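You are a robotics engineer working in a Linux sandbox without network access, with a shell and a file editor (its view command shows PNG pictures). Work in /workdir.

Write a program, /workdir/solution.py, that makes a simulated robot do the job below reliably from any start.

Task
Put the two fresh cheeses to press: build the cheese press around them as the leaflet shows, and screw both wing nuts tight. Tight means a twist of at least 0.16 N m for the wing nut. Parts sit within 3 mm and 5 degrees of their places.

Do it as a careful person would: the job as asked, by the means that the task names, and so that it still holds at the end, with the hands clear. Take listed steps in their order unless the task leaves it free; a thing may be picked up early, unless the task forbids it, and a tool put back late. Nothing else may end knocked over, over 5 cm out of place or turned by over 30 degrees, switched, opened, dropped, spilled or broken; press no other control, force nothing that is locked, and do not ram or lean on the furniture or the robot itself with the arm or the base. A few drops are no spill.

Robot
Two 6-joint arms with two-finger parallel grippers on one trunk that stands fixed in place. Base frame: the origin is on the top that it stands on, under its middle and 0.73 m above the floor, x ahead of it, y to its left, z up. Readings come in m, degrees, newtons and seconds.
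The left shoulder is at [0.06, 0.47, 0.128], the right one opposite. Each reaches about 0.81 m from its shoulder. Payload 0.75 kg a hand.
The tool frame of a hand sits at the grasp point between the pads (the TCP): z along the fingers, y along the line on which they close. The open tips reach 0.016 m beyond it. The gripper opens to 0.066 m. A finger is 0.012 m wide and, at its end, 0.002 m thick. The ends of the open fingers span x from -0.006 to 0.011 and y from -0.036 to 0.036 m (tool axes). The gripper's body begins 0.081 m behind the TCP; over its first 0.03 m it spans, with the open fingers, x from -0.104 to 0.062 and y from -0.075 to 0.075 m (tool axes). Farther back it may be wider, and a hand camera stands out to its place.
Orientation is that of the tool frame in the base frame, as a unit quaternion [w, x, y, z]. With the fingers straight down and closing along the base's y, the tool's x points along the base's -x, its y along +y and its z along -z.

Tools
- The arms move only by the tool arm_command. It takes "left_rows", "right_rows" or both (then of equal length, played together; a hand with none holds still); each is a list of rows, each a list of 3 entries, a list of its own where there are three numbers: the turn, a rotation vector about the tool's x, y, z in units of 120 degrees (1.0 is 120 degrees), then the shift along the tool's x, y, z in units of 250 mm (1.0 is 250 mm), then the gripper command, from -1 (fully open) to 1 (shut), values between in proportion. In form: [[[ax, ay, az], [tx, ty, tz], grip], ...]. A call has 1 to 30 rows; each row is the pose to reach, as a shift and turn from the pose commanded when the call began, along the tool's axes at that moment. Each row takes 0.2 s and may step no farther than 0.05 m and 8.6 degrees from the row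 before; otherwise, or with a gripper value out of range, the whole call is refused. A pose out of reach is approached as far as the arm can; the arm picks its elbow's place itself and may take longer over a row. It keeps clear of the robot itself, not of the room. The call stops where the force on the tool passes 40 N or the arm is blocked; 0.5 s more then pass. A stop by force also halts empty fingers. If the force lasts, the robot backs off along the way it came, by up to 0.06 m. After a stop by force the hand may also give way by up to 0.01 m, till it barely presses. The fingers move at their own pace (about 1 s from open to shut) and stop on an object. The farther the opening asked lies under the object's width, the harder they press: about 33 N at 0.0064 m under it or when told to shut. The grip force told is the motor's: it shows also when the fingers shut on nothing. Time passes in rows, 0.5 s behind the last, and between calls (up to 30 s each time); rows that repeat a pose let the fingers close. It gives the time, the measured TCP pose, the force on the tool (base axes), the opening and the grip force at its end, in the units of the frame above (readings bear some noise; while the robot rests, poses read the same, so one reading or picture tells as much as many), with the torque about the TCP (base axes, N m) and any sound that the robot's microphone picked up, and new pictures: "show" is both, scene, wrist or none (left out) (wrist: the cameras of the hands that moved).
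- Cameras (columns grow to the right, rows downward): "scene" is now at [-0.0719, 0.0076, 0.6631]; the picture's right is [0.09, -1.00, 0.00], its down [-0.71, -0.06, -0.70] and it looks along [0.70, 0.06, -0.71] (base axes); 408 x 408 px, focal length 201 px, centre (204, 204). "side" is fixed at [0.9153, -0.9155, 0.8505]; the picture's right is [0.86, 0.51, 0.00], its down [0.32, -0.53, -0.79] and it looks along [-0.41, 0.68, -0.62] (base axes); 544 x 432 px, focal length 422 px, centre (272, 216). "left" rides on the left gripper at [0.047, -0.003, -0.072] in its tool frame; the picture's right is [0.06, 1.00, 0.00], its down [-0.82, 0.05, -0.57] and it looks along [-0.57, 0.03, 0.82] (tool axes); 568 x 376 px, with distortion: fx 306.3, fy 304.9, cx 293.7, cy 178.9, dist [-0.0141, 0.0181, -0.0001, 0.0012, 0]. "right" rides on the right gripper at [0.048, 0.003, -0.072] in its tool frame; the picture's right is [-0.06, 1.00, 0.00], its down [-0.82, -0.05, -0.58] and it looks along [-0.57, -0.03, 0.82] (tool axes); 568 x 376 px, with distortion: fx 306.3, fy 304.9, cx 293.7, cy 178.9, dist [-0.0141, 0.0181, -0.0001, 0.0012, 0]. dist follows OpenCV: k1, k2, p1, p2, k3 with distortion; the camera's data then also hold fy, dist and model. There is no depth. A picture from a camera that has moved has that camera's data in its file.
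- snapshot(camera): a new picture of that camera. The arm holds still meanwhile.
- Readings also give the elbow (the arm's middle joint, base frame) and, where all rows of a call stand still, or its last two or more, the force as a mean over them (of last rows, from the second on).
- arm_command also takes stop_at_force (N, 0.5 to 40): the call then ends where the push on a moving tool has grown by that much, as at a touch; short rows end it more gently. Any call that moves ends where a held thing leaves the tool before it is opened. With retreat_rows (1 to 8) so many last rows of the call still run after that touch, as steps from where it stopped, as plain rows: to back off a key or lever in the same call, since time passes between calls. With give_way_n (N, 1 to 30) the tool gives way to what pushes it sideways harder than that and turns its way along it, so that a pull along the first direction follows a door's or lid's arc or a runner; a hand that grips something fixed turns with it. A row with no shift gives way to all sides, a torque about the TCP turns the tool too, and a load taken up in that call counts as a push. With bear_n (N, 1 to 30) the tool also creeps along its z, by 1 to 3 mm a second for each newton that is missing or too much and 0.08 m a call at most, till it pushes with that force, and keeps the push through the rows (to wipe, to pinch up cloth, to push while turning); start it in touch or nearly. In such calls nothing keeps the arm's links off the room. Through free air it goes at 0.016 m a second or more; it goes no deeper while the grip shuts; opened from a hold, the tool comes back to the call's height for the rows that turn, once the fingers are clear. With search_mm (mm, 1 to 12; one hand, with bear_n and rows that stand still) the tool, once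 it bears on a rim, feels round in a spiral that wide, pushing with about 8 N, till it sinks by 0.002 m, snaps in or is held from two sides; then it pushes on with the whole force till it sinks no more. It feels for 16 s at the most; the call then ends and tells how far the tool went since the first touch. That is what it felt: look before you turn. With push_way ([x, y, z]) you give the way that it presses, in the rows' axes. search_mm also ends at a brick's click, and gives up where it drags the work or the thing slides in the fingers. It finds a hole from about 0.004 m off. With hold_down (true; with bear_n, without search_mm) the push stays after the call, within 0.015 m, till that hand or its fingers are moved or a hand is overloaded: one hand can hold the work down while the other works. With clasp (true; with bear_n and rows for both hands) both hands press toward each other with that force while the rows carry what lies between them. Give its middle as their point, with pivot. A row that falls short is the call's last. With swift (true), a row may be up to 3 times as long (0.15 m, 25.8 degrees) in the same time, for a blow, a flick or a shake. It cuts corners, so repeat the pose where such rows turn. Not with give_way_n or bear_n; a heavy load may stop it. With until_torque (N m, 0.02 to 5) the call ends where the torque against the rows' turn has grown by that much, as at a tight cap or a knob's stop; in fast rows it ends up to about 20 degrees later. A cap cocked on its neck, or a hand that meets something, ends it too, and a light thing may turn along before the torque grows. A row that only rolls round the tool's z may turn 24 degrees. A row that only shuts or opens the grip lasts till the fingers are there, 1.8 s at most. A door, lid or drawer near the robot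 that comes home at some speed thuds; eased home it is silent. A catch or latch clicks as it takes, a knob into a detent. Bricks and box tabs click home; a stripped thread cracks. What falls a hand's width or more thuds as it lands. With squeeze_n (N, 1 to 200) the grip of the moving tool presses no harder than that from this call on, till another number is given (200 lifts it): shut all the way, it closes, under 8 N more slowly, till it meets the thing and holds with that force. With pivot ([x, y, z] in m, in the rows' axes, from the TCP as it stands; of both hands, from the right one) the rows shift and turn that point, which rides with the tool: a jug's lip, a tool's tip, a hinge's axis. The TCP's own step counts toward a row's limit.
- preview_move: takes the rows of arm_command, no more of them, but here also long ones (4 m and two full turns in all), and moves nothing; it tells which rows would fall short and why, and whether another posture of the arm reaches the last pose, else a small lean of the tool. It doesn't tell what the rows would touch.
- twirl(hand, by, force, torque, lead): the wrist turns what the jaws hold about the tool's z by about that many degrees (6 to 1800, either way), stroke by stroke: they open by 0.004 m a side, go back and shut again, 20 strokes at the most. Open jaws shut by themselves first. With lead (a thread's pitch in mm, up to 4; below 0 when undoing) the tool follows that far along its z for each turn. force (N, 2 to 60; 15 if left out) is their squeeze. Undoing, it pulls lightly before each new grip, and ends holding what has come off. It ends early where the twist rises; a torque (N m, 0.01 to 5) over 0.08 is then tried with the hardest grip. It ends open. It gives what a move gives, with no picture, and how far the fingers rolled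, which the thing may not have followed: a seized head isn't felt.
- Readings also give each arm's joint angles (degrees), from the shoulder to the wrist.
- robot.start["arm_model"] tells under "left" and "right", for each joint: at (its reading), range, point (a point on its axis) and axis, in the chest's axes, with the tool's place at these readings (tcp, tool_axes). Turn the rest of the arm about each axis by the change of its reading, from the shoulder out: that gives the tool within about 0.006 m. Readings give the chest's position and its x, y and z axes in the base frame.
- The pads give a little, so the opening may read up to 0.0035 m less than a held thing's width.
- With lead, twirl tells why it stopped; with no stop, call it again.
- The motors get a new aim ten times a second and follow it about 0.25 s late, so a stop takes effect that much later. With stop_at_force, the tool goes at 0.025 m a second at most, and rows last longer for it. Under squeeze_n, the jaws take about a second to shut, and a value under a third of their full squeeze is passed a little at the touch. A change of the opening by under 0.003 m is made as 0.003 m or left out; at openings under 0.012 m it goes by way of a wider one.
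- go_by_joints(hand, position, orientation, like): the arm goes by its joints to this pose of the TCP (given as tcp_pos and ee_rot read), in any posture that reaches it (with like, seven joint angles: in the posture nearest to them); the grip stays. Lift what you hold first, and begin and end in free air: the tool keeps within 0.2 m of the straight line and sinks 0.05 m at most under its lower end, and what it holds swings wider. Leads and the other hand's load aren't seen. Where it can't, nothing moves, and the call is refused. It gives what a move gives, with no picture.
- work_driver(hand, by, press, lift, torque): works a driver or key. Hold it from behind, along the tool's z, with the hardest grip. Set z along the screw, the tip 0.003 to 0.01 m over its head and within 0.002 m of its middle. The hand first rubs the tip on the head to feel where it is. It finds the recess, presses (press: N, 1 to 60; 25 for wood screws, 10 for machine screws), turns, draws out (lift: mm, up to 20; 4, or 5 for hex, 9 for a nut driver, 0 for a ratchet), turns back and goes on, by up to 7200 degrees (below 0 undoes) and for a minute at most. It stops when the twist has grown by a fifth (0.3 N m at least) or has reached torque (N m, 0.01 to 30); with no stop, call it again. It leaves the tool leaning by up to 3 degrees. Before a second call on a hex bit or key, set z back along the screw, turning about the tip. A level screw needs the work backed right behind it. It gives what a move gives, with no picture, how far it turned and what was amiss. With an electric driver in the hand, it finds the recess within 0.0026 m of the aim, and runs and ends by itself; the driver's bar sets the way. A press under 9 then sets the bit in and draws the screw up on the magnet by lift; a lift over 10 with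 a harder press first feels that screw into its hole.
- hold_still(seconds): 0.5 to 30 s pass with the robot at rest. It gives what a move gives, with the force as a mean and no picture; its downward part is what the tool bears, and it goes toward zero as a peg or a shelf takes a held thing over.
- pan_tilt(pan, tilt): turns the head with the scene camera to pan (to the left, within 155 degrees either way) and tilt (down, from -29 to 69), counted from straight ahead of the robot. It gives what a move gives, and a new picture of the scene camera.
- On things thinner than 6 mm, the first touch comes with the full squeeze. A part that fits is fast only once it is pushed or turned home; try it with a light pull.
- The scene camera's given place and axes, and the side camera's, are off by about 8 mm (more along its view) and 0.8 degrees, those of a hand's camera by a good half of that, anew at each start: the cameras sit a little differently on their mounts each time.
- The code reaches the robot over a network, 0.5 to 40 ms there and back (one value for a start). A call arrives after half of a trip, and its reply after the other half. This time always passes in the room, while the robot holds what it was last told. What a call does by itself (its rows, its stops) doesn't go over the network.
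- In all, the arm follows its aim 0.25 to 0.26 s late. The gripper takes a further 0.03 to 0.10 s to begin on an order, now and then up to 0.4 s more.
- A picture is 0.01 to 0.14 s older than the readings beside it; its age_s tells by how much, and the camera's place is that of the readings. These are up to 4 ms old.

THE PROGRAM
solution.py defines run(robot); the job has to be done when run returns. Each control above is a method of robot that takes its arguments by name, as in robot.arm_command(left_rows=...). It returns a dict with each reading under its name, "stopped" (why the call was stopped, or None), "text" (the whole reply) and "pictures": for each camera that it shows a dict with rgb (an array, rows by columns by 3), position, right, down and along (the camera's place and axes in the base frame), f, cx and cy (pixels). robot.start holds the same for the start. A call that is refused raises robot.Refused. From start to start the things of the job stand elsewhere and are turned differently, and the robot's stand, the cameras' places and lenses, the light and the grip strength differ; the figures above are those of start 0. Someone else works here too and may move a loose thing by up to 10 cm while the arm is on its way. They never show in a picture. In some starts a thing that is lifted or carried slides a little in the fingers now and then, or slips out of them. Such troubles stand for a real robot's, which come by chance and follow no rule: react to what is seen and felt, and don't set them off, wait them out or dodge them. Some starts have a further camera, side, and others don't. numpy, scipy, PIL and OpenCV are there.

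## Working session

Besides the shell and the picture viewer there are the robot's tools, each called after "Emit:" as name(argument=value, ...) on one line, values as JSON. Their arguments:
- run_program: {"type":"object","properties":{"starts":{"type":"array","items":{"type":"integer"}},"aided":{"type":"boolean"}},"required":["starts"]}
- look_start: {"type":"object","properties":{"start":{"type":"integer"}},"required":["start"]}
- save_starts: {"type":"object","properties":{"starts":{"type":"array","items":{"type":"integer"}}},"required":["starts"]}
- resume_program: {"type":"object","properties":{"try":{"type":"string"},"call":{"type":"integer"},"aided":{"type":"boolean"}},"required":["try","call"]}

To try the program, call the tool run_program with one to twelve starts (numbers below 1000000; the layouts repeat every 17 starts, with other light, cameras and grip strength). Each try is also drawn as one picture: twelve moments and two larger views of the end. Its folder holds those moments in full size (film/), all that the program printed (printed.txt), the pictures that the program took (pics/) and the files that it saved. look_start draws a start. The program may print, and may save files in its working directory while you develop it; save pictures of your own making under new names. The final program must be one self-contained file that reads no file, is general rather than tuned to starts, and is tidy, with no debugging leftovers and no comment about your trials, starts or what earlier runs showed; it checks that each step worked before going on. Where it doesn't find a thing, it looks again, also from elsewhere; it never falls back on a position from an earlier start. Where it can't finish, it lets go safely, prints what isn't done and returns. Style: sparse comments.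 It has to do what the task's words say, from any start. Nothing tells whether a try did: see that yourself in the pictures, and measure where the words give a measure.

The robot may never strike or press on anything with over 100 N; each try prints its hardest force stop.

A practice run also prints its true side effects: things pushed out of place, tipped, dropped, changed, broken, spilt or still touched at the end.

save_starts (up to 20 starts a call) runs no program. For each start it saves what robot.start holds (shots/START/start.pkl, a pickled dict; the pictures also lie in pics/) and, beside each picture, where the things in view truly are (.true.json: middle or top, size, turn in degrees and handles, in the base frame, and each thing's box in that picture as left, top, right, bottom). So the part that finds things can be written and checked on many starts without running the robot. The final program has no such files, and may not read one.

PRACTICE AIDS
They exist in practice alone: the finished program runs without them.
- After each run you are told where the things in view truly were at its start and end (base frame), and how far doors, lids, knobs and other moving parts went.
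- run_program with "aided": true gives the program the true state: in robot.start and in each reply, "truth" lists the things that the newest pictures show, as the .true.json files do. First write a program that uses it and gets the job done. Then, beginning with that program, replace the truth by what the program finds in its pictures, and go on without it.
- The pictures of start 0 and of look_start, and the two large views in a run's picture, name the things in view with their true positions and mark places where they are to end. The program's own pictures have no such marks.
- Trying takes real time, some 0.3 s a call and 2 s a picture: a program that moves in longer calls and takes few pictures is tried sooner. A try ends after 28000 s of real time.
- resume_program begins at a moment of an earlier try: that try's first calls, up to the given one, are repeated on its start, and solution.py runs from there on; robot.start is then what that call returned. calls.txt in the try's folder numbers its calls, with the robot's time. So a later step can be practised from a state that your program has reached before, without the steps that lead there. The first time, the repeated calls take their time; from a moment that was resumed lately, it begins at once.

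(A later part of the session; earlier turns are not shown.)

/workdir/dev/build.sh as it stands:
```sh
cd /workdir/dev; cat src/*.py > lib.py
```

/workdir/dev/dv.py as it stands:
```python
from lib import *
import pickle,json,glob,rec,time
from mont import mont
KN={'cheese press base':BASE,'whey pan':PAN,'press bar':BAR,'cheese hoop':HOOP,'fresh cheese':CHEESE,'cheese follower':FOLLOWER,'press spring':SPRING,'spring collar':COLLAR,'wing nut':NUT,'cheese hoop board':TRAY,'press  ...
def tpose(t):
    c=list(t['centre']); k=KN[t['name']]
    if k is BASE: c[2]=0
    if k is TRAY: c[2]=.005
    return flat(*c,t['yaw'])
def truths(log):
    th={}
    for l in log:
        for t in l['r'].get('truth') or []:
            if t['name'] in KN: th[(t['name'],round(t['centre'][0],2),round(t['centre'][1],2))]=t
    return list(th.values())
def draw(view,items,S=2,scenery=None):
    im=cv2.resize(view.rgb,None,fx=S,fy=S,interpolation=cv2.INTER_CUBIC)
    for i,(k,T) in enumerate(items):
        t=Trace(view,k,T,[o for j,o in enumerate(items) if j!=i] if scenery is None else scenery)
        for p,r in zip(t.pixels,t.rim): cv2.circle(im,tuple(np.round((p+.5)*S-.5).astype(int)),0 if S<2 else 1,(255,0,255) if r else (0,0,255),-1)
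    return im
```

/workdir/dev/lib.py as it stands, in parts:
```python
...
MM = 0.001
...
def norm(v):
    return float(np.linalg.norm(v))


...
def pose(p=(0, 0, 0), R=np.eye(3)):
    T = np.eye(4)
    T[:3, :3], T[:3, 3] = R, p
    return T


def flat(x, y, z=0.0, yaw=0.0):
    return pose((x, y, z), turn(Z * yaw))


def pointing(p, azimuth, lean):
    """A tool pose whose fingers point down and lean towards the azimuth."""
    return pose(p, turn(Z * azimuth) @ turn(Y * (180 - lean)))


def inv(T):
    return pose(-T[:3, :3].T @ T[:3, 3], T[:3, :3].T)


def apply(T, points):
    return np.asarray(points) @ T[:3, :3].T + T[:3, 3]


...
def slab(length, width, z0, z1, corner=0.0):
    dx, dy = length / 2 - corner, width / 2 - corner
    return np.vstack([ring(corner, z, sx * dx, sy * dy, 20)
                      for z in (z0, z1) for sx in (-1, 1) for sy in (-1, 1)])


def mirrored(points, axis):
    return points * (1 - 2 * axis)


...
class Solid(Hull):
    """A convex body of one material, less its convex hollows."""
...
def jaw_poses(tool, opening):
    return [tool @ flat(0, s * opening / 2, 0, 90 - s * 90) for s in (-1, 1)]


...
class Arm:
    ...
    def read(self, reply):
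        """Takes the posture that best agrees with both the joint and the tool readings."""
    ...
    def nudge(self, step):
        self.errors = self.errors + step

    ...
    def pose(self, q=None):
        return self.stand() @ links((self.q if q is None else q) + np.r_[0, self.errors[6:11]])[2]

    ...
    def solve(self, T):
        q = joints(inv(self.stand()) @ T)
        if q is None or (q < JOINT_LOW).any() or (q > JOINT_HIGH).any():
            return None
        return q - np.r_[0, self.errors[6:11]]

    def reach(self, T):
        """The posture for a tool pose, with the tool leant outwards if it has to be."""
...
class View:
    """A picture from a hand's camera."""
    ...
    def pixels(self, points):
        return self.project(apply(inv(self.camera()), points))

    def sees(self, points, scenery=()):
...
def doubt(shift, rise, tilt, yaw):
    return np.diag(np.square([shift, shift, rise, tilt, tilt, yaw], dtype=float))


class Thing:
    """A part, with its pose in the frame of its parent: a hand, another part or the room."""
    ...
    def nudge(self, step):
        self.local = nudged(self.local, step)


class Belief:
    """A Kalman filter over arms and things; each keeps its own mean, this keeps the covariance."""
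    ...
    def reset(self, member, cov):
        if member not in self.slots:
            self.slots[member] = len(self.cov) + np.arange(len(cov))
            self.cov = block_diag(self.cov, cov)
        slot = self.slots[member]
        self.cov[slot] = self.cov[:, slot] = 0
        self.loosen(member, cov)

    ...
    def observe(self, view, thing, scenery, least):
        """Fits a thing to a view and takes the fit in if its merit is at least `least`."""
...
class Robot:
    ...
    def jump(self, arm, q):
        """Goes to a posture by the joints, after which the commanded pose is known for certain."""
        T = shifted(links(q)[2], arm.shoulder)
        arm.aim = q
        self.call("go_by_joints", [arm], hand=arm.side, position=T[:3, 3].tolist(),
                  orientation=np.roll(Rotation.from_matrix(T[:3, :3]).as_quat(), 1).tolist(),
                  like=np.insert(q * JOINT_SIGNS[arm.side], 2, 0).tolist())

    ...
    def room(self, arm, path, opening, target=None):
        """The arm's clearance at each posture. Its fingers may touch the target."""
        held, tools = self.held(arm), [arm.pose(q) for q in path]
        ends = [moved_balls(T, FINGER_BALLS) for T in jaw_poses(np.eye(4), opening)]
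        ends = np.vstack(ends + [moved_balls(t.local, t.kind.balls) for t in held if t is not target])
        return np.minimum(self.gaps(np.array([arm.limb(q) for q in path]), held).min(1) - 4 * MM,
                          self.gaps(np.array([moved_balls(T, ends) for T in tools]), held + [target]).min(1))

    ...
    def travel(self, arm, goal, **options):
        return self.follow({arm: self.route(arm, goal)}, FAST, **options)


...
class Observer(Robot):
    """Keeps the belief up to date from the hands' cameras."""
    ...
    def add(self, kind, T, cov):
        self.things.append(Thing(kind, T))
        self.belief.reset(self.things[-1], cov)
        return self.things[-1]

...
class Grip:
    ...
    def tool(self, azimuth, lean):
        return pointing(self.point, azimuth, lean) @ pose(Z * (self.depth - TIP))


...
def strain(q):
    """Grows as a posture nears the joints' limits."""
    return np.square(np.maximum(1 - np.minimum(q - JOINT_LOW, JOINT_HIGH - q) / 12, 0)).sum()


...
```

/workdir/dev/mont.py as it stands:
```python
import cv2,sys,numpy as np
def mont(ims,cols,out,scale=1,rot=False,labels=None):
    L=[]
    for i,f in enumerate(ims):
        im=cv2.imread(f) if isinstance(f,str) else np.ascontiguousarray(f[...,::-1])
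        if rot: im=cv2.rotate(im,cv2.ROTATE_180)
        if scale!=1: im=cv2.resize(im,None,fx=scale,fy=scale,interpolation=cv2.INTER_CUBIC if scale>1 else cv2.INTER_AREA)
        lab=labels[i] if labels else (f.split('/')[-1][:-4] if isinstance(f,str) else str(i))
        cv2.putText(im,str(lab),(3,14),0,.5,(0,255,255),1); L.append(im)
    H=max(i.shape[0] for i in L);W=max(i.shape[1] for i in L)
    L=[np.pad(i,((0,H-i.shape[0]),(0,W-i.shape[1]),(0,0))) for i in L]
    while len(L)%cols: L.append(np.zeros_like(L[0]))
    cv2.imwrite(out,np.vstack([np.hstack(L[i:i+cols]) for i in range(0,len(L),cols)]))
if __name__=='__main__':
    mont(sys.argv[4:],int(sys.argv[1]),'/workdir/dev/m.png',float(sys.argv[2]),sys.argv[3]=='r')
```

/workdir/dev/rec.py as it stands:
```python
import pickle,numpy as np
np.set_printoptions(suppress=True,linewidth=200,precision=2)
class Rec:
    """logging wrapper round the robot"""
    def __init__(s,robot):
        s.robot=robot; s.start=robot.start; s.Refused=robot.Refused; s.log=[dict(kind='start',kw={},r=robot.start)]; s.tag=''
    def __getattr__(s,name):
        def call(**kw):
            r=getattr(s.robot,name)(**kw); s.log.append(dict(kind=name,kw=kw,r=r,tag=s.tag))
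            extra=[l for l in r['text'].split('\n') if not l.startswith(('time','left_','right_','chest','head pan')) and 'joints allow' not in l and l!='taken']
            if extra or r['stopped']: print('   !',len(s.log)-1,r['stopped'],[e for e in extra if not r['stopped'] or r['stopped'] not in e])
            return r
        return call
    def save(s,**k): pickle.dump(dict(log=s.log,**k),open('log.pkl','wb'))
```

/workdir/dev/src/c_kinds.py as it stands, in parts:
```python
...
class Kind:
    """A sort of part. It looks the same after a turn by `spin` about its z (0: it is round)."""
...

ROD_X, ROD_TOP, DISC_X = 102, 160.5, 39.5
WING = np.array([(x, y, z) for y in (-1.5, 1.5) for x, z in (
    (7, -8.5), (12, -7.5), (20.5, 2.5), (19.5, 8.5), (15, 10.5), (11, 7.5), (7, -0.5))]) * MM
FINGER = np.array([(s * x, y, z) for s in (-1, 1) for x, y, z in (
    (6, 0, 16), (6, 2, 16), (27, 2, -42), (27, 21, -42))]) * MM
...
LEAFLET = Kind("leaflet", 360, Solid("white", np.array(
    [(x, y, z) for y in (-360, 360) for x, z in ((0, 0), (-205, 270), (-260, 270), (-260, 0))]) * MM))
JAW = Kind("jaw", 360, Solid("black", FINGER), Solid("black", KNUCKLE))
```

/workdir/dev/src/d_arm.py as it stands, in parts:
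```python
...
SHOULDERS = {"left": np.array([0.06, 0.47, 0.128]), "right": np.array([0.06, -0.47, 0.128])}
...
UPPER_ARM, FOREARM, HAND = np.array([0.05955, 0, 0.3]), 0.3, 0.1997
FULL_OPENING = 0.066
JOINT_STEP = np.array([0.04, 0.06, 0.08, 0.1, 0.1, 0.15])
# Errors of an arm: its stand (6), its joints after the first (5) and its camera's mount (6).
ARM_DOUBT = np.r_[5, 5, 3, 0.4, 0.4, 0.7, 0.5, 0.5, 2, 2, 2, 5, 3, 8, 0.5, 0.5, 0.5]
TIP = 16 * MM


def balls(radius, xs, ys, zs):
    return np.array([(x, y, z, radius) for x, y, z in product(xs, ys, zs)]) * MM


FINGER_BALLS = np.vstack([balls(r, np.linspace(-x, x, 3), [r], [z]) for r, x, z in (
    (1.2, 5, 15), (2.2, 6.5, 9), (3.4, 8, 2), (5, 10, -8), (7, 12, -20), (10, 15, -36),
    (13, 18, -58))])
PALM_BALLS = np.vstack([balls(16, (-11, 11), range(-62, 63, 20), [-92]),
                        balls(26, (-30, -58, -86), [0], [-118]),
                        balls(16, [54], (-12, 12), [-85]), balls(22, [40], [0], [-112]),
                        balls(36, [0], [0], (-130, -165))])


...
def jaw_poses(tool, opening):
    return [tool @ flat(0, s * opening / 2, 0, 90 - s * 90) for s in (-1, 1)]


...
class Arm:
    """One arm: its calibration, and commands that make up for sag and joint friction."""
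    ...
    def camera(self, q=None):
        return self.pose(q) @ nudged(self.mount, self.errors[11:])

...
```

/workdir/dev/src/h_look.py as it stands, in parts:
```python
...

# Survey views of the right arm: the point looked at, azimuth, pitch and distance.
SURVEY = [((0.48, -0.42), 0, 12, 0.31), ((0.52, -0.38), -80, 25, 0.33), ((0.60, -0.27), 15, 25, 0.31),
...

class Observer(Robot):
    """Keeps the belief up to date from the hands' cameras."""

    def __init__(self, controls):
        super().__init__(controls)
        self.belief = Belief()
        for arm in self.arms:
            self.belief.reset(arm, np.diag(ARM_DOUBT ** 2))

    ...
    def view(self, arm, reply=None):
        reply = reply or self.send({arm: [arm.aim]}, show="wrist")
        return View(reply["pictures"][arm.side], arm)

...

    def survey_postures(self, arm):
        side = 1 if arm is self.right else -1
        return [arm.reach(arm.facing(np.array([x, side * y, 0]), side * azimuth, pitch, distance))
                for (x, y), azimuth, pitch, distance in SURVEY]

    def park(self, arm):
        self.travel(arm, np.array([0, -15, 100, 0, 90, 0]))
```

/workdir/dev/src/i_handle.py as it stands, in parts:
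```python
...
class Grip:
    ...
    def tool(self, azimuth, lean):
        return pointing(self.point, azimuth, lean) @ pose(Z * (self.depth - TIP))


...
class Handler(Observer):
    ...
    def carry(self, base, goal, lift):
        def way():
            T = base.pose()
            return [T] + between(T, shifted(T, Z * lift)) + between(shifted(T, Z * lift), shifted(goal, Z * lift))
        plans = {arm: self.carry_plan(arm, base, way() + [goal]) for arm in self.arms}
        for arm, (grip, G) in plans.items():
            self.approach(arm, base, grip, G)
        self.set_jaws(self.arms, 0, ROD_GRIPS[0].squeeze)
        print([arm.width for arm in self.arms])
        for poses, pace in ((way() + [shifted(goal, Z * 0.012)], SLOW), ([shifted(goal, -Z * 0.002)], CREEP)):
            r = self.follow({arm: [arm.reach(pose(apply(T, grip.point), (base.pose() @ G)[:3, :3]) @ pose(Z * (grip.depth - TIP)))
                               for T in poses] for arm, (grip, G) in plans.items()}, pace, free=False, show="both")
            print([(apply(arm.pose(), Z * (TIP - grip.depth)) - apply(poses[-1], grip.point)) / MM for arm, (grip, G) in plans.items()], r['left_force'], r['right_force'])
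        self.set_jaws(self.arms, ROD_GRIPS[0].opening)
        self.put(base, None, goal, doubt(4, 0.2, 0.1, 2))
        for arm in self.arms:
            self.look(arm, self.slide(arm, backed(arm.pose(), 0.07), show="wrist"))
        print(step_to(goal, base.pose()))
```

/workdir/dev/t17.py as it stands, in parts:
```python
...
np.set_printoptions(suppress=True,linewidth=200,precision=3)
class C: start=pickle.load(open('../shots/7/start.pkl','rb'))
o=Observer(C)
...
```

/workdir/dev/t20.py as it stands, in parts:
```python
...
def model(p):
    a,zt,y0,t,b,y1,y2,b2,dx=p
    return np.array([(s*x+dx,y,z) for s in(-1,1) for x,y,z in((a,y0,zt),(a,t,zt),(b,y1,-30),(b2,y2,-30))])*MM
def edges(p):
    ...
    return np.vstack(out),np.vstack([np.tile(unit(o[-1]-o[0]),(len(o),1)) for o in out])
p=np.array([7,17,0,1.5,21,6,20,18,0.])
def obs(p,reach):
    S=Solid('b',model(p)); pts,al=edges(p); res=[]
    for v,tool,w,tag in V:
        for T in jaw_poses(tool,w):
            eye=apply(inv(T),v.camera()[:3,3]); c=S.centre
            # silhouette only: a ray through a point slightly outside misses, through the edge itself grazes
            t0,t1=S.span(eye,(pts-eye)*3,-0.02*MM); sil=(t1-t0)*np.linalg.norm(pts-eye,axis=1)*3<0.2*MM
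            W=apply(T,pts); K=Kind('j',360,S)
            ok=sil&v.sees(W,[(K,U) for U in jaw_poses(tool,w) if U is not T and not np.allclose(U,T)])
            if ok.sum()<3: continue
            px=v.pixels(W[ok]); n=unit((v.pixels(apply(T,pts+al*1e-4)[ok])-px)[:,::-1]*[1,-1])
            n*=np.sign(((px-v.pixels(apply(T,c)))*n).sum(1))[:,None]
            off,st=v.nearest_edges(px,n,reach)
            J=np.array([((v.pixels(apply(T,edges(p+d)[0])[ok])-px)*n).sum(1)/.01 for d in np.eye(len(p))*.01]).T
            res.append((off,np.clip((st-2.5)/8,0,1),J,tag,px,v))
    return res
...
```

View /workdir/dev/m.png

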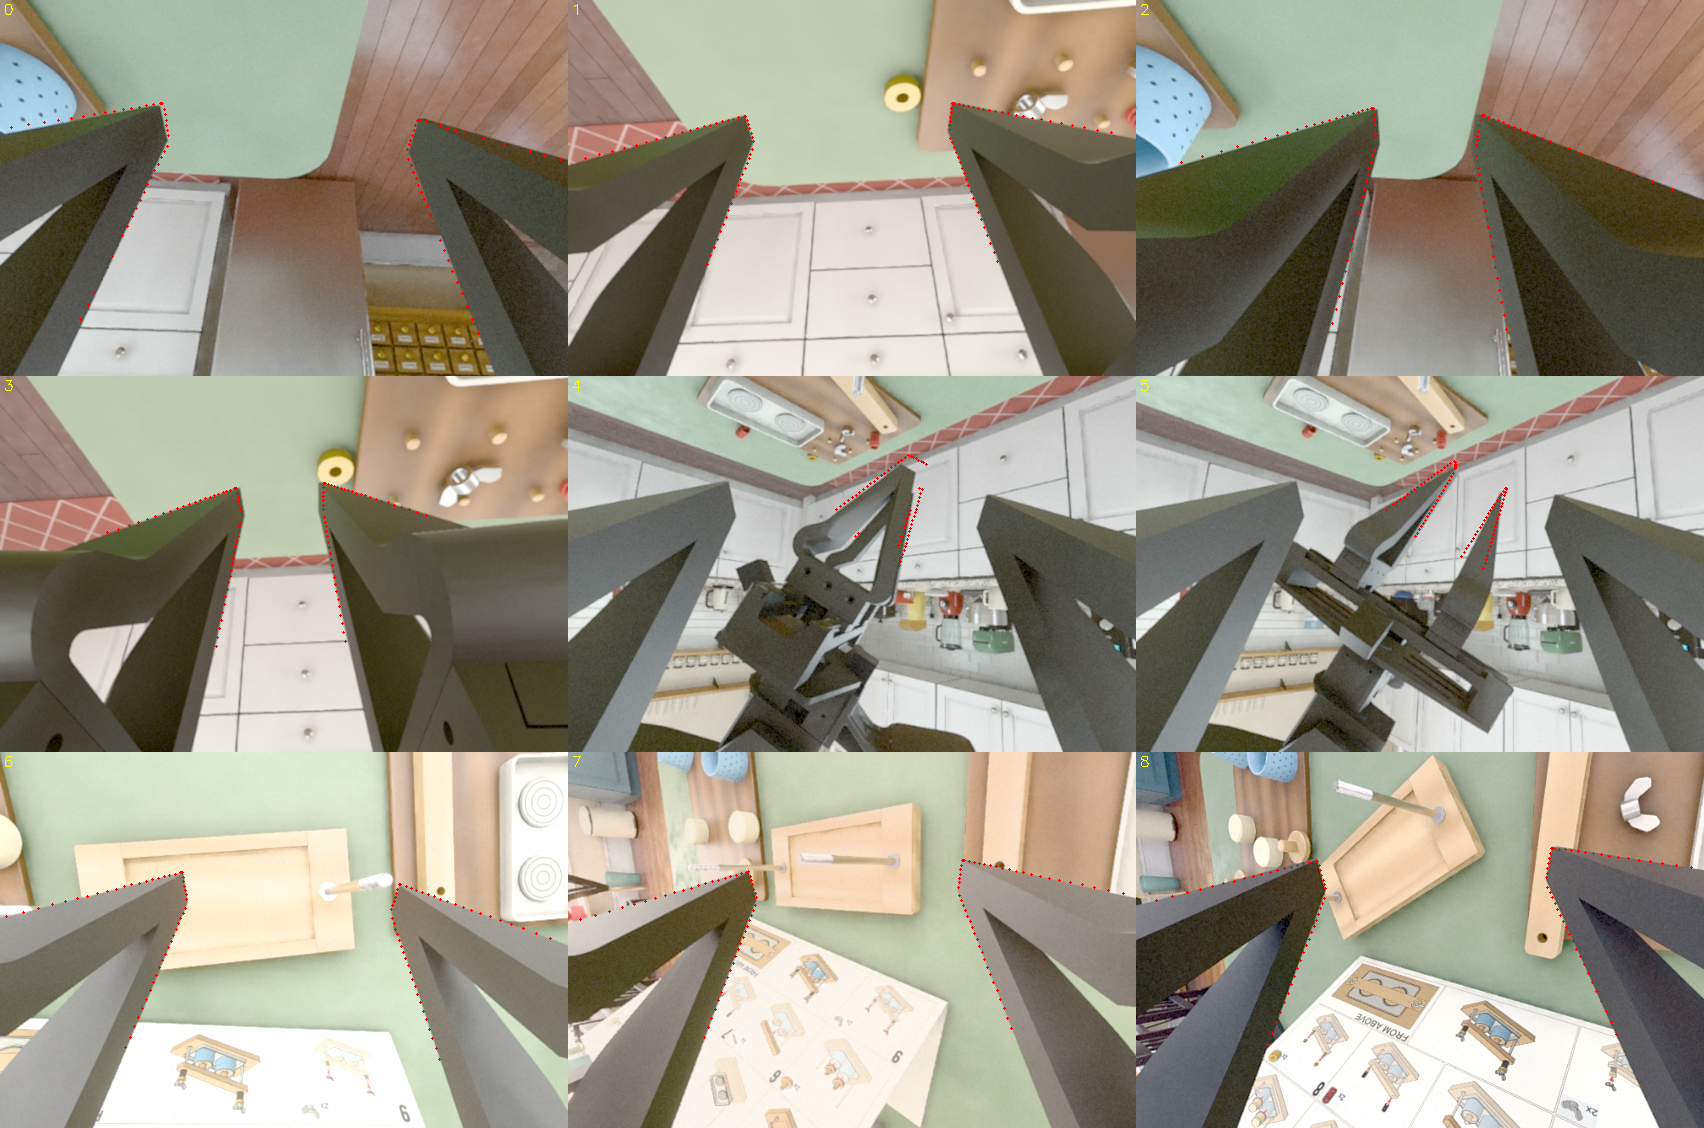

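```bash
cd /workdir/dev; python - <<'E'
s=open('t20.py').read()
s=s.replace('''    a,zt,y0,t,b,y1,y2,b2,dx=p
    return np.array([(s*x+dx,y,z) for s in(-1,1) for x,y,z in((a,y0,zt),(a,t,zt),(b,y1,-30),(b2,y2,-30))])*MM''',
'''    xa,xb,za,zb,y0,t,xc,xd,y1,y2,xe,xf=p
    return np.array([(xa,y0,za),(xa,t,za),(xc,y1,-30),(xe,y2,-30),(xb,y0,zb),(xb,t,zb),(xd,y1,-30),(xf,y2,-30)])*MM''')
s=s.replace("p=np.array([7,17,0,1.5,21,6,20,18,0.])","p=np.array([-5,8,17,17,0,1.5,-14,24,1,19,-14,22.])")
s=s.replace("for T in jaw_poses(tool,w):","for T in jp(tool,w):").replace("for U in jaw_poses(tool,w)","for U in jp(tool,w)")
s=s.replace("def obs(","def jp(tool,w): return [tool@pose(Y*w/2),tool@pose(-Y*w/2,np.diag([1,-1,1.]))]\ndef obs(")
s=s.replace("ok=sil&v.sees(W,[(K,U) for U in jp(tool,w) if U is not T and not np.allclose(U,T)])","ok=sil&v.sees(W,[(K,U) for U in jp(tool,w) if U is not T and not np.allclose(U,T)])")
open('t20.py','w').write(s)
E
python t20.py
```

```text
[ -2.34   7.84  16.65  17.32   0.39   1.18 -16.21  24.4    3.48  20.61 -20.23  18.72] 4.06175298589637
[ -2.03   8.03  16.73  16.86   0.22   1.41 -18.16  23.31   4.54  21.71 -21.26  17.63] 0.7394315356644297
[ -1.96   8.07  16.66  16.78   0.19   1.48 -18.22  23.03   4.59  21.5  -21.6   17.66] 0.5709001365466713
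[ -1.85   8.17  16.66  16.6    0.15   1.55 -18.17  22.99   4.57  20.92 -22.4   17.98] 0.5289482587085814
[ -1.82   8.19  16.65  16.58   0.14   1.54 -18.12  23.01   4.56  20.85 -22.69  18.02] 0.463551636372798
[ -1.83   8.18  16.65  16.61   0.15   1.53 -18.11  23.01   4.55  20.84 -22.77  18.03] 0.44952852916796093
11left 307 0.5888558950411014
11right 330 0.2973737128945625
ext 387 1.3062477099908094
7left 295 0.3724474347851592
7right 189 0.2085378071218471
8left 197 0.7880616369968432
8right 185 0.2773473384107586
```

View /workdir/dev/m.png

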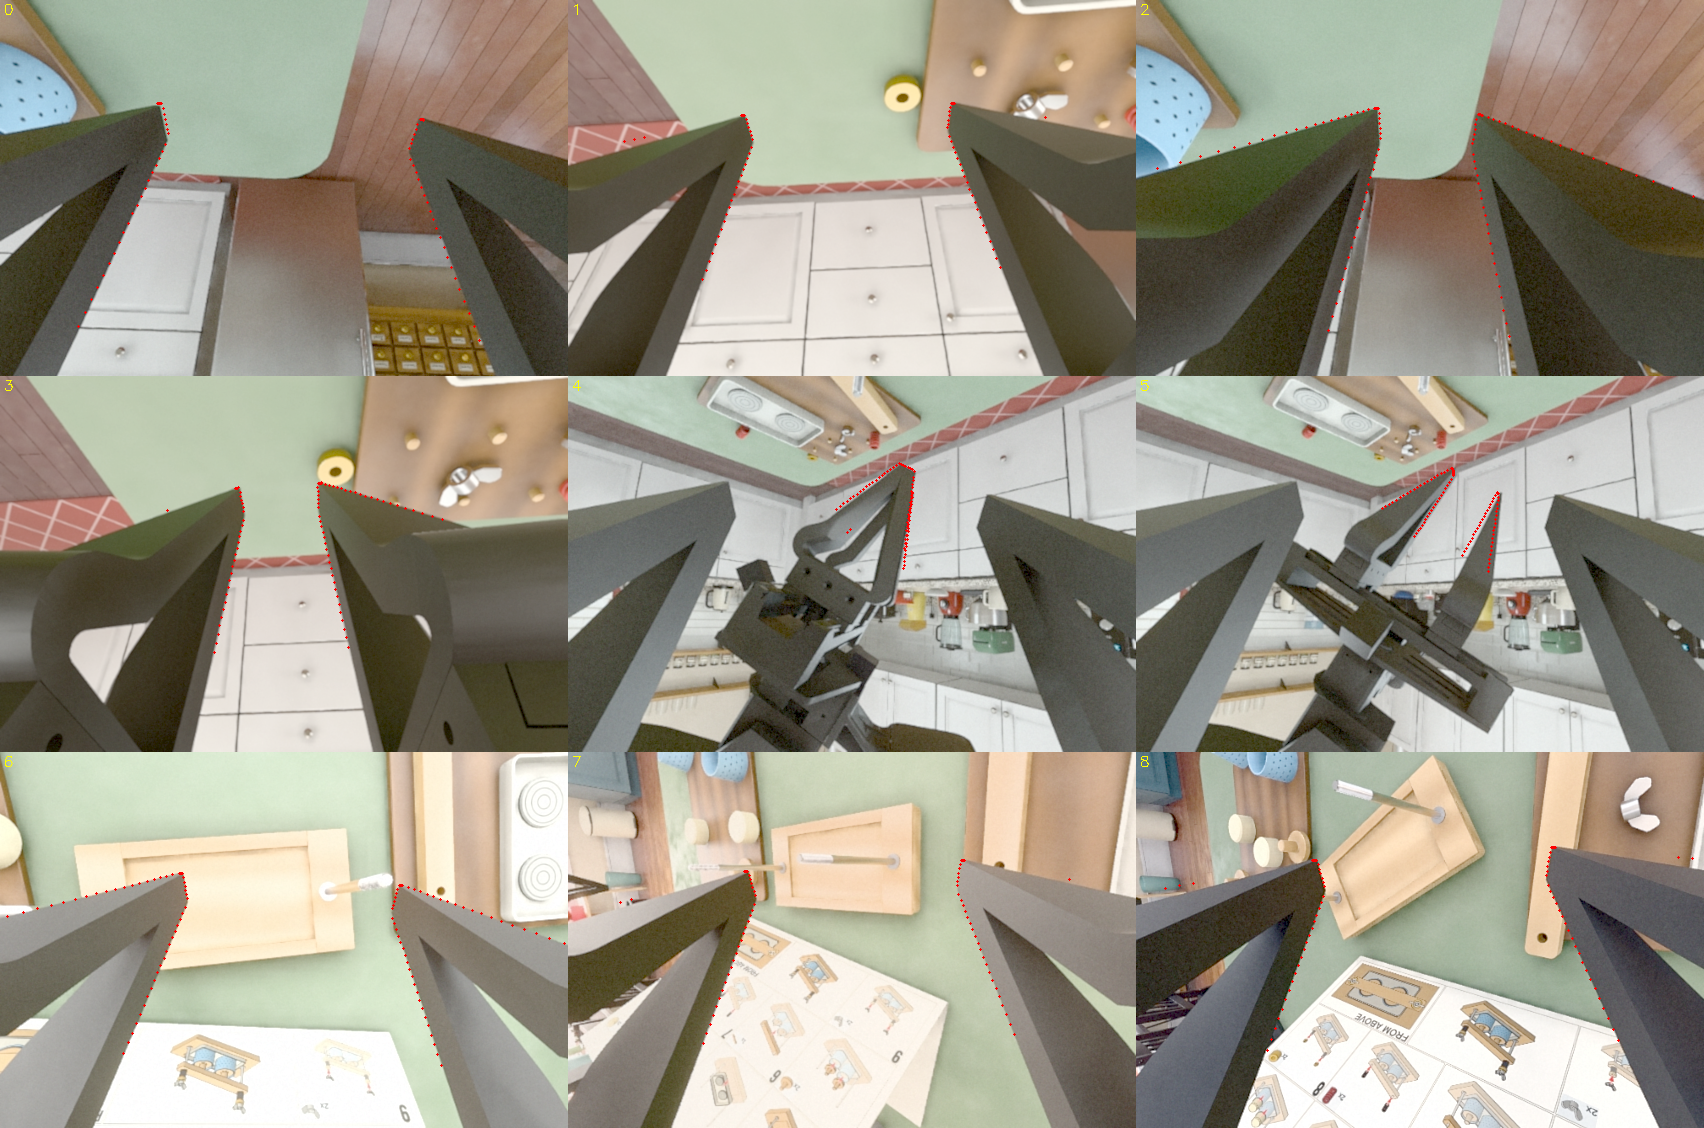

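```bash
cd /workdir/dev; python - <<'E'
p='src/c_kinds.py'; s=open(p).read()
i=s.index('FINGER = '); j=s.index('TRAY = ')
s=s[:i]+'''FINGER = np.array([(-1.8, 0.15, 16.6), (8.2, 0.15, 16.6), (-1.8, 1.5, 16.6), (8.2, 1.5, 16.6),
                   (-18.1, 4.55, -30), (23, 4.55, -30), (-12, 20.8, -30), (18, 20.8, -30)]) * MM
KNUCKLE = np.vstack([FINGER[4:], MM * np.array([(x, y, z) for y, z, xs in (
    (6, -50, (-26, 31)), (23, -42, (-22, 27)), (24, -54, (-24, 31)), (6, -78, (-22, 27)),
    (26, -78, (-22, 27))) for x in xs])])

'''+s[j:]
s=s.replace('''JAW = Kind("jaw", 360, Solid("black", FINGER), Solid("black", KNUCKLE))''','''JAW = Kind("jaw", 360, Solid("black", FINGER), Solid("black", KNUCKLE))
OPEN_FINGERS = Kind("fingers", 360, Solid("black", FINGER + Y * FULL_OPENING / 2),
                    Solid("black", mirrored(FINGER + Y * FULL_OPENING / 2, Y)))''')
s=s.replace("ROD_X, ROD_TOP, DISC_X = 102, 160.5, 39.5\n","ROD_X, ROD_TOP, DISC_X = 102, 160.5, 39.5\nFULL_OPENING, PAD = 0.066, np.array([3, 0, 16.6]) * MM\n")
open(p,'w').write(s)
p='src/d_arm.py'; s=open(p).read()
s=s.replace("FULL_OPENING = 0.066\n","").replace("TIP = 16 * MM\n","")
s=s.replace('''FINGER_BALLS = np.vstack([balls(r, np.linspace(-x, x, 3), [r], [z]) for r, x, z in (
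    (1.2, 5, 15), (2.2, 6.5, 9), (3.4, 8, 2), (5, 10, -8), (7, 12, -20), (10, 15, -36),
    (13, 18, -58))])
PALM_BALLS = np.vstack([balls(16, (-11, 11), range(-62, 63, 20), [-92]),
                        balls(26, (-30, -58, -86), [0], [-118]),
                        balls(16, [54], (-12, 12), [-85]), balls(22, [40], [0], [-112]),
                        balls(36, [0], [0], (-130, -165))])
''','''FINGER_BALLS = np.vstack([balls(r, (3 - x, 3, 3 + x), [y], [z]) for r, x, y, z in (
    (1, 4.5, 1, 15.6), (1.8, 5.5, 2.4, 10), (3, 6.5, 4.2, 3), (4.6, 8.5, 6.6, -7), (6.6, 10.5, 9.8, -19),
    (9, 14, 14, -35), (12, 17, 16, -54))])
PALM_BALLS = np.vstack([balls(17, (-11, 11), range(-66, 67, 22), [-93]),
                        balls(26, (-30, -58, -86), [0], [-118]),
                        balls(15, [53], [0], [-83]), balls(22, [22], [0], [-116]),
                        balls(36, [0], [0], (-130, -165))])
''')
s=s.replace("    return [tool @ flat(0, s * opening / 2, 0, 90 - s * 90) for s in (-1, 1)]","    return [tool @ pose(Y * s * opening / 2, np.diag([1, s, 1])) for s in (-1, 1)]")
open(p,'w').write(s)
p='src/i_handle.py'; s=open(p).read()
s=s.replace("pose(Z * (self.depth - TIP))","pose(Z * self.depth - PAD)").replace("pose(Z * (grip.depth - TIP))","pose(Z * grip.depth - PAD)").replace("Z * (TIP - grip.depth)","PAD - Z * grip.depth")
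open(p,'w').write(s)
E
bash build.sh
cat > t21.py <<'E'
from dv import *
np.set_printoptions(suppress=True,linewidth=200,precision=2)
D=pickle.load(open('../runs/013_start11/log.pkl','rb')); log=D['log']
arms={h:Arm(h,log[0]['r']) for h in SHOULDERS}
for h,a in arms.items(): a.errors=D['errors'][h]
ims=[]
for l in log[1:]:
    for a in arms.values(): a.read(l['r'])
    if l.get('tag')=='own':
        for h,a in arms.items():
            v=View(l['r']['pictures'][h],a); im=(255*(v.rgb/255)**.5).astype(np.uint8)
            uv=np.mgrid[4:564:3,4:372:3].reshape(2,-1).T; P=apply(v.camera(),np.c_[(uv-v.centre)/v.focal,np.ones(len(uv))]*.3)
            for q in np.rint(v.pixels(P[~v.sees(P)])).astype(int): im[min(q[1],375),min(q[0],567)]=(255,0,0)
            ims.append(im)
mont(ims,3,'m.png')
for s in (7,8,11):
    log=pickle.load(open(f'../runs/007_start{s}/log.pkl','rb')); E=pickle.load(open(f'err{s}.pkl','rb'))
    for h in SHOULDERS:
        print(s,h,E[h][11:])
        for l in [l for l in log if h in l['r']['pictures']][:30:10]:
            a=Arm(h,log[0]['r']); B=Belief(); B.reset(a,np.diag(ARM_DOUBT**2)); a.read(l['r']); v=View(l['r']['pictures'][h],a); v.jaws=[]
            t=Thing(OPEN_FINGERS,np.eye(4)); t.parent=a; B.reset(t,doubt(.3,.3,.3,.3))
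            f=B.observe(v,t,[],.2); print('    ',round(f.merit,2),f.taken,a.errors[11:],np.sqrt(B.cov.diagonal()[11:17]))
E
python t21.py
```

```text
7 left [0.73 1.39 2.18 0.29 0.56 0.06]
     0.64 True [ 1.07  0.69  1.91  0.05  0.33 -0.12] [0.47 0.53 0.4  0.27 0.27 0.27]
     0.63 True [ 1.15  0.71  1.68  0.09  0.31 -0.12] [0.47 0.53 0.4  0.27 0.27 0.27]
     0.6 True [ 1.02  0.77  2.13  0.09  0.35 -0.09] [0.47 0.53 0.42 0.27 0.27 0.27]
7 right [-2.7   1.61 -0.53  0.51  0.36 -0.09]
     0.58 True [-1.89  1.44  0.55  0.33 -0.27  0.02] [0.47 0.54 0.4  0.28 0.27 0.27]
     0.58 True [-1.62  1.03  0.19  0.17 -0.42 -0.09] [0.47 0.54 0.41 0.28 0.27 0.27]
     0.53 True [-1.87  1.52  0.1   0.43 -0.25  0.  ] [0.47 0.54 0.43 0.28 0.27 0.27]
8 left [-0.72  1.15  2.8   0.26  0.36 -0.08]
     0.66 True [-0.15  0.76  2.76  0.09 -0.06 -0.41] [0.47 0.53 0.4  0.27 0.27 0.27]
     0.65 True [-0.19  0.79  2.87  0.11 -0.04 -0.39] [0.47 0.53 0.42 0.27 0.27 0.27]
     0.61 True [-0.23  0.65  2.98  0.04 -0.02 -0.43] [0.47 0.53 0.41 0.27 0.27 0.27]
8 right [-8.53 -1.28  6.1   0.43 -0.1  -0.03]
     0.55 True [-6.77 -2.9   8.09 -0.43 -1.49 -0.42] [0.47 0.54 0.41 0.28 0.27 0.27]
     0.58 True [-6.82 -2.59  7.91 -0.29 -1.43 -0.32] [0.47 0.54 0.4  0.27 0.27 0.27]
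     0.57 True [-6.62 -2.9   7.46 -0.32 -1.46 -0.4 ] [0.47 0.54 0.42 0.28 0.27 0.27]
11 left [-8.6   1.23 14.77 -0.15 -0.1  -0.48]
     0.47 True [-5.08  5.92  8.77  0.18 -1.06  1.22] [0.47 0.54 0.41 0.28 0.27 0.27]
     0.61 True [-7.36  2.52 15.54  0.21 -1.    0.37] [0.47 0.53 0.41 0.27 0.27 0.27]
     0.3 True [ 1.97 -7.4  -7.22 -0.61 -1.08  0.34] [0.47 0.56 0.41 0.29 0.27 0.28]
11 right [-2.55  2.98 -4.49 -0.07  0.31  0.05]
     0.53 True [-1.25  2.95 -3.21 -0.25 -0.56  0.23] [0.47 0.54 0.4  0.28 0.27 0.27]
     0.52 True [-1.34  3.22 -3.54 -0.11 -0.46  0.27] [0.47 0.54 0.43 0.28 0.27 0.27]
     0.49 True [-1.51  3.96 -2.94  0.1  -0.36  0.62] [0.47 0.54 0.4  0.28 0.27 0.27]
```

View /workdir/dev/m.png

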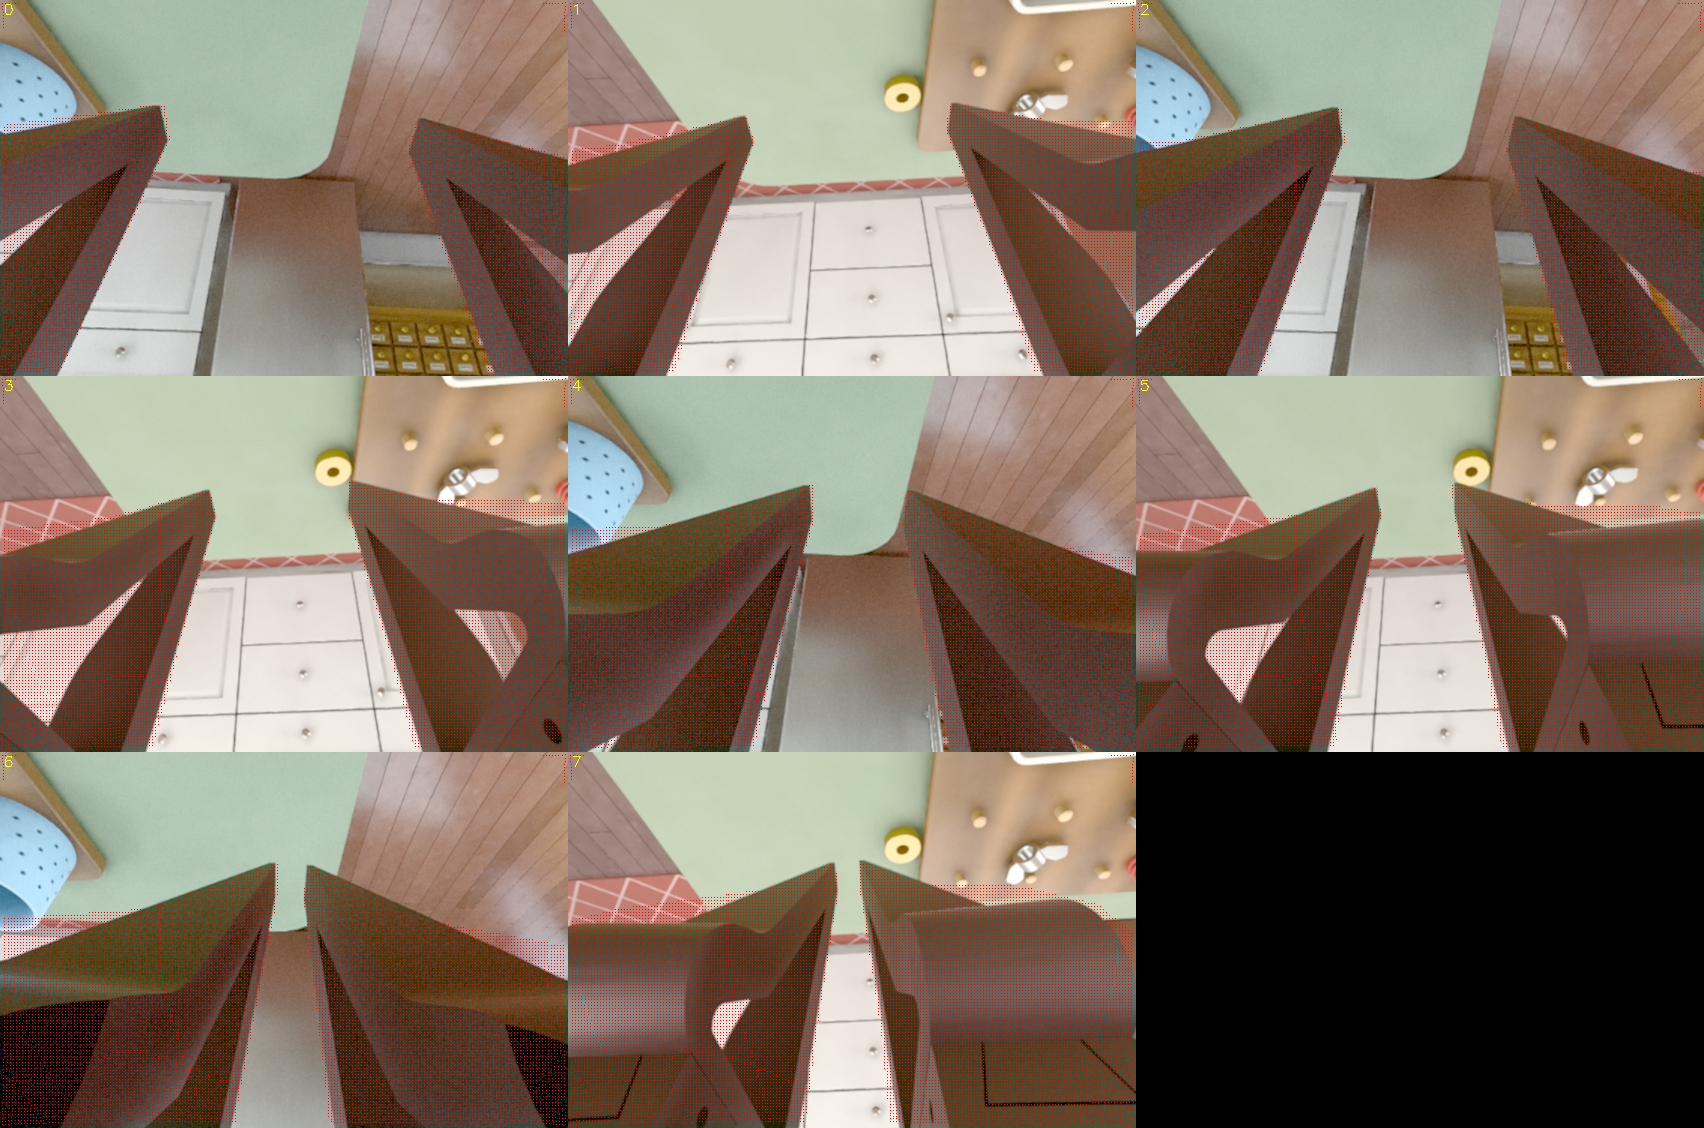

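```bash
cd /workdir/dev; python - <<'E'
p='src/c_kinds.py'; s=open(p).read()
i=s.index('OPEN_FINGERS'); s=s[:i]+'\n\n'; open(p,'w').write(s)
E
bash build.sh
cat > t22.py <<'E'
from dv import *
np.set_printoptions(suppress=True,linewidth=200,precision=2)
class C: start=pickle.load(open('../shots/7/start.pkl','rb'))
o=Observer(C); a=o.right; o.add(LEAFLET,flat(.335,0),doubt(0,0,0,0))
G=np.mgrid[.26:.77:.025,-.62:.2:.025].reshape(2,-1).T; P=np.c_[G,np.full(len(G),.01)]
wt=np.where((G[:,1]>-.55)&(G[:,0]>.31)&(G[:,0]<.72),1,.4)*np.where(G[:,1]>.03,.35,1)
v=View(C.start['pictures']['right'],a); cands=[]
pts=apply(np.eye(4),np.array([[x,y,z] for x in(.4,.6) for y in(-.45,-.3,-.15,0,.15) for z in (.01,)]))
for x,y,z,az,lean in product((.3,.35,.4,.45,.5,.55),np.arange(-.55,-.04,.1),(.22,.28),range(-150,181,30),(-30,-15,0,15)):
    q=a.solve(pointing([x,y,z],az,lean))
    if q is None or strain(q)>.1 or o.room(a,[q],.066)[0]<.025: continue
    v.q=q; cam=v.camera(); d=P-cam[:3,3]; r=np.linalg.norm(d,axis=1)
    s=v.sees(P)*np.minimum(1,(.36/r)**2)*np.minimum(1,-d[:,2]/r/.75)
    ok=v.sees(pts); J=[]
    f=lambda:v.pixels(pts).ravel(); f0=f()
    for e in np.eye(17)*.01: a.nudge(e); J.append((f()-f0)/.01); a.nudge(-e)
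    for k in range(len(pts)):
        for e in np.eye(3)[:2]*1e-5: pts[k]+=e; J.append((f()-f0)/.01); pts[k]-=e
    J=np.array(J).T*np.repeat(ok,2)[:,None]
    cands.append(((x,round(y,2),z,az,lean),s,J.T@J/.5**2,q))
print(len(cands)); H0=np.diag(1/np.r_[ARM_DOUBT,np.full(20,20)]**2)
def val(S):
    c=sum(cands[i][1] for i in S); H=H0+sum(cands[i][2] for i in S)
    return (wt*(1-np.exp(-c/1.2))).sum()/wt.sum()*100+.4*np.linalg.slogdet(H[:17,:17]-H[:17,17:]@np.linalg.solve(H[17:,17:],H[17:,:17]))[1]
for N in (6,7):
    S=[]
    for it in range(3*N):
        if len(S)==N: S.pop(0)
        S.append(max(range(len(cands)),key=lambda i:val(S+[i])))
    print(val(S))
    for i in S: print(cands[i][0],cands[i][3].round(0))
    print(sum(cands[i][1] for i in S).reshape(21,-1)[::-2,::-2].round(1))
    print(np.sqrt(np.linalg.inv(H0+sum(cands[i][2] for i in S)).diagonal()[:17]))
E
python t22.py
```

```text
1878
100.78023060059846
(0.5, np.float64(-0.55), 0.28, 90, 0) [ -10.   21.   51.    0.  108. -100.]
(0.3, np.float64(-0.15), 0.28, 0, 0) [ 53.   9.  68.  -0. 103.  53.]
(0.55, np.float64(-0.25), 0.28, 180, -30) [  29.   19.   59.  -15.   75. -150.]
(0.35, np.float64(-0.55), 0.28, 60, 0) [-15. -10.  92.   0.  99. -75.]
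(0.45, np.float64(-0.15), 0.22, 90, 0) [ 39.  33.  43.   0. 104. -51.]
(0.55, np.float64(-0.45), 0.28, -120, -30) [ -9.  18.  60.  28.  89. 114.]
[[0.1 0.1 0.4 0.5 0.5 0.6 0.6 0.7 0.5 0.5 0.5 0.2 1.5 1.4 1.4 0.7 0.3]
 [0.1 0.2 0.9 1.1 1.2 2.1 2.3 1.6 1.7 1.8 1.4 2.2 1.1 1.6 0.8 0.8 0.4]
 [0.5 0.2 0.7 1.2 1.4 2.4 2.7 2.8 2.  2.1 3.  2.5 2.2 2.4 1.5 1.4 0.5]
 [0.6 0.7 1.4 1.3 1.5 2.7 2.9 3.  2.2 2.3 3.3 3.4 3.2 2.6 2.6 2.5 1.5]
 [0.6 0.8 1.5 1.8 1.9 2.  2.1 3.2 2.4 3.3 3.5 2.3 2.5 3.4 2.6 2.7 1.6]
 [0.6 0.8 1.  1.3 2.  2.1 3.1 3.3 3.2 3.5 3.7 3.3 2.6 2.7 2.8 1.7 1.7]
 [1.1 0.8 1.  1.3 1.4 2.2 3.2 3.4 3.3 3.5 3.  3.2 2.6 2.8 3.2 1.8 1.7]
 [0.7 1.4 1.7 2.  1.4 3.1 3.3 4.  3.3 3.5 3.7 3.  3.1 3.2 2.8 1.8 0.7]
 [0.5 1.3 1.6 1.9 2.3 3.1 3.3 3.  3.2 3.4 3.6 2.2 2.2 3.1 2.7 1.7 0.7]
 [0.5 0.6 1.5 1.  1.1 2.8 2.9 2.  2.6 2.2 1.5 1.4 2.2 1.8 2.5 0.6 0. ]
 [0.5 0.1 0.1 0.1 0.2 1.2 1.2 0.  0.  0.5 0.  0.8 1.5 1.6 0.7 0.6 0. ]]
[4.08 4.21 1.62 0.09 0.18 0.51 0.17 0.16 0.05 0.15 0.49 0.64 0.72 1.   0.09 0.09 0.48]
105.66776982059152
(0.5, np.float64(-0.55), 0.28, 90, 0) [ -10.   21.   51.    0.  108. -100.]
(0.3, np.float64(-0.35), 0.28, 0, -15) [ 22.  -8.  90.   6. 111.  24.]
(0.55, np.float64(-0.25), 0.28, 180, -30) [  29.   19.   59.  -15.   75. -150.]
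(0.35, np.float64(-0.55), 0.28, 60, 0) [-15. -10.  92.   0.  99. -75.]
(0.4, np.float64(-0.15), 0.28, 60, 0) [ 43.  27.  42.   0. 112. -17.]
(0.55, np.float64(-0.45), 0.28, -120, -30) [ -9.  18.  60.  28.  89. 114.]
(0.3, np.float64(-0.05), 0.22, 0, 0) [ 60.  27.  54.  -0. 100.  60.]
[[0.5 0.6 0.7 0.8 0.5 0.6 0.6 0.7 0.8 0.4 0.4 0.  1.3 1.4 1.4 0.7 0.3]
 [0.6 0.8 1.3 1.5 1.7 1.4 1.8 2.4 2.5 2.6 1.7 2.3 1.2 1.9 1.1 1.1 0.7]
 [0.5 0.9 1.5 1.7 1.9 1.5 2.  2.8 2.9 3.1 3.1 2.6 2.6 2.8 1.8 1.8 0.8]
 [0.5 1.  1.7 2.  2.2 2.4 1.9 3.2 3.3 3.5 3.4 3.6 3.7 3.1 3.  2.9 1.5]
 [0.6 0.7 1.9 2.2 1.7 1.9 2.  3.6 3.7 4.2 3.6 2.9 3.1 4.  3.2 3.1 1.6]
 [0.6 0.7 1.6 1.8 2.  2.2 3.2 3.3 4.1 3.5 3.8 4.  3.3 3.4 3.4 1.7 1.7]
 [0.6 0.8 0.9 2.1 2.2 2.4 3.4 3.5 3.2 3.6 3.9 4.  3.4 3.5 3.5 1.8 1.7]
 [1.4 0.8 0.9 2.1 2.3 3.2 3.4 3.1 2.4 3.5 4.5 3.7 3.4 3.5 2.8 1.8 0.7]
 [1.  1.1 1.1 1.2 2.3 3.7 4.  3.  3.2 4.4 4.4 2.5 2.5 3.5 2.7 1.7 1.3]
 [0.1 1.1 1.1 1.9 2.  3.4 2.6 2.8 3.5 3.2 1.7 1.6 2.5 2.7 3.3 1.4 0.6]
 [0.1 0.1 0.8 0.9 1.  1.1 1.  0.8 0.9 1.5 1.  1.8 2.5 2.6 1.6 1.3 0.6]]
[4.08 4.21 1.45 0.09 0.17 0.51 0.18 0.15 0.05 0.13 0.49 0.63 0.71 0.95 0.08 0.09 0.48]
```

```bash
cd /workdir/dev; python - <<'E'
p='src/h_look.py'; s=open(p).read()
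i=s.index('# Survey views'); j=s.index('class Observer')
s=s[:i]+'''# Tool poses of the right arm for a survey: x, y, z, azimuth and lean.
SURVEY = [(0.55, -0.45, 0.28, -120, -30), (0.32, -0.35, 0.26, 0, -15), (0.32, -0.12, 0.26, 0, 0),
          (0.42, -0.15, 0.25, 70, 0), (0.55, -0.25, 0.28, 180, -30), (0.5, -0.55, 0.28, 90, 0),
          (0.35, -0.55, 0.28, 60, 0)]


'''+s[j:]
i=s.index('    def survey_postures'); j=s.index('    def park')
s=s[:i]+'''    def survey(self, arm):
        side, views = 1 if arm is self.right else -1, []
        for x, y, z, azimuth, lean in SURVEY:
            q = arm.reach(pointing((x, side * y, z), side * azimuth, lean))
            views.append(self.view(arm, self.travel(arm, q, show="wrist")))
        self.park(arm)
        return views

'''+s[j:]
open(p,'w').write(s)
p='src/c_kinds.py'; s=open(p).read()
s=s.replace('JAW = Kind(','UNSEEN = Kind("unseen", 360, LEAFLET.solids[0], Solid("", slab(900, 1200, 0, 170) + X * 0.3))\nJAW = Kind(')
open(p,'w').write(s)
E
bash build.sh
cat > ../solution.py <<'E'
import sys; sys.path.insert(0,'/workdir/dev')
from aid import *
def run(robot):
    R=Rec(robot); o=Observer(R)
    try:
        o.add(UNSEEN,flat(.335,0),doubt(0,0,0,0))
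        for a in o.arms: o.jump(a,a.q-[0,8,0,0,0,0])
        for a in o.arms: o.park(a)
        for a in o.arms: o.survey(a)
    finally:
        R.save()
E
```

```text
(no output)
```

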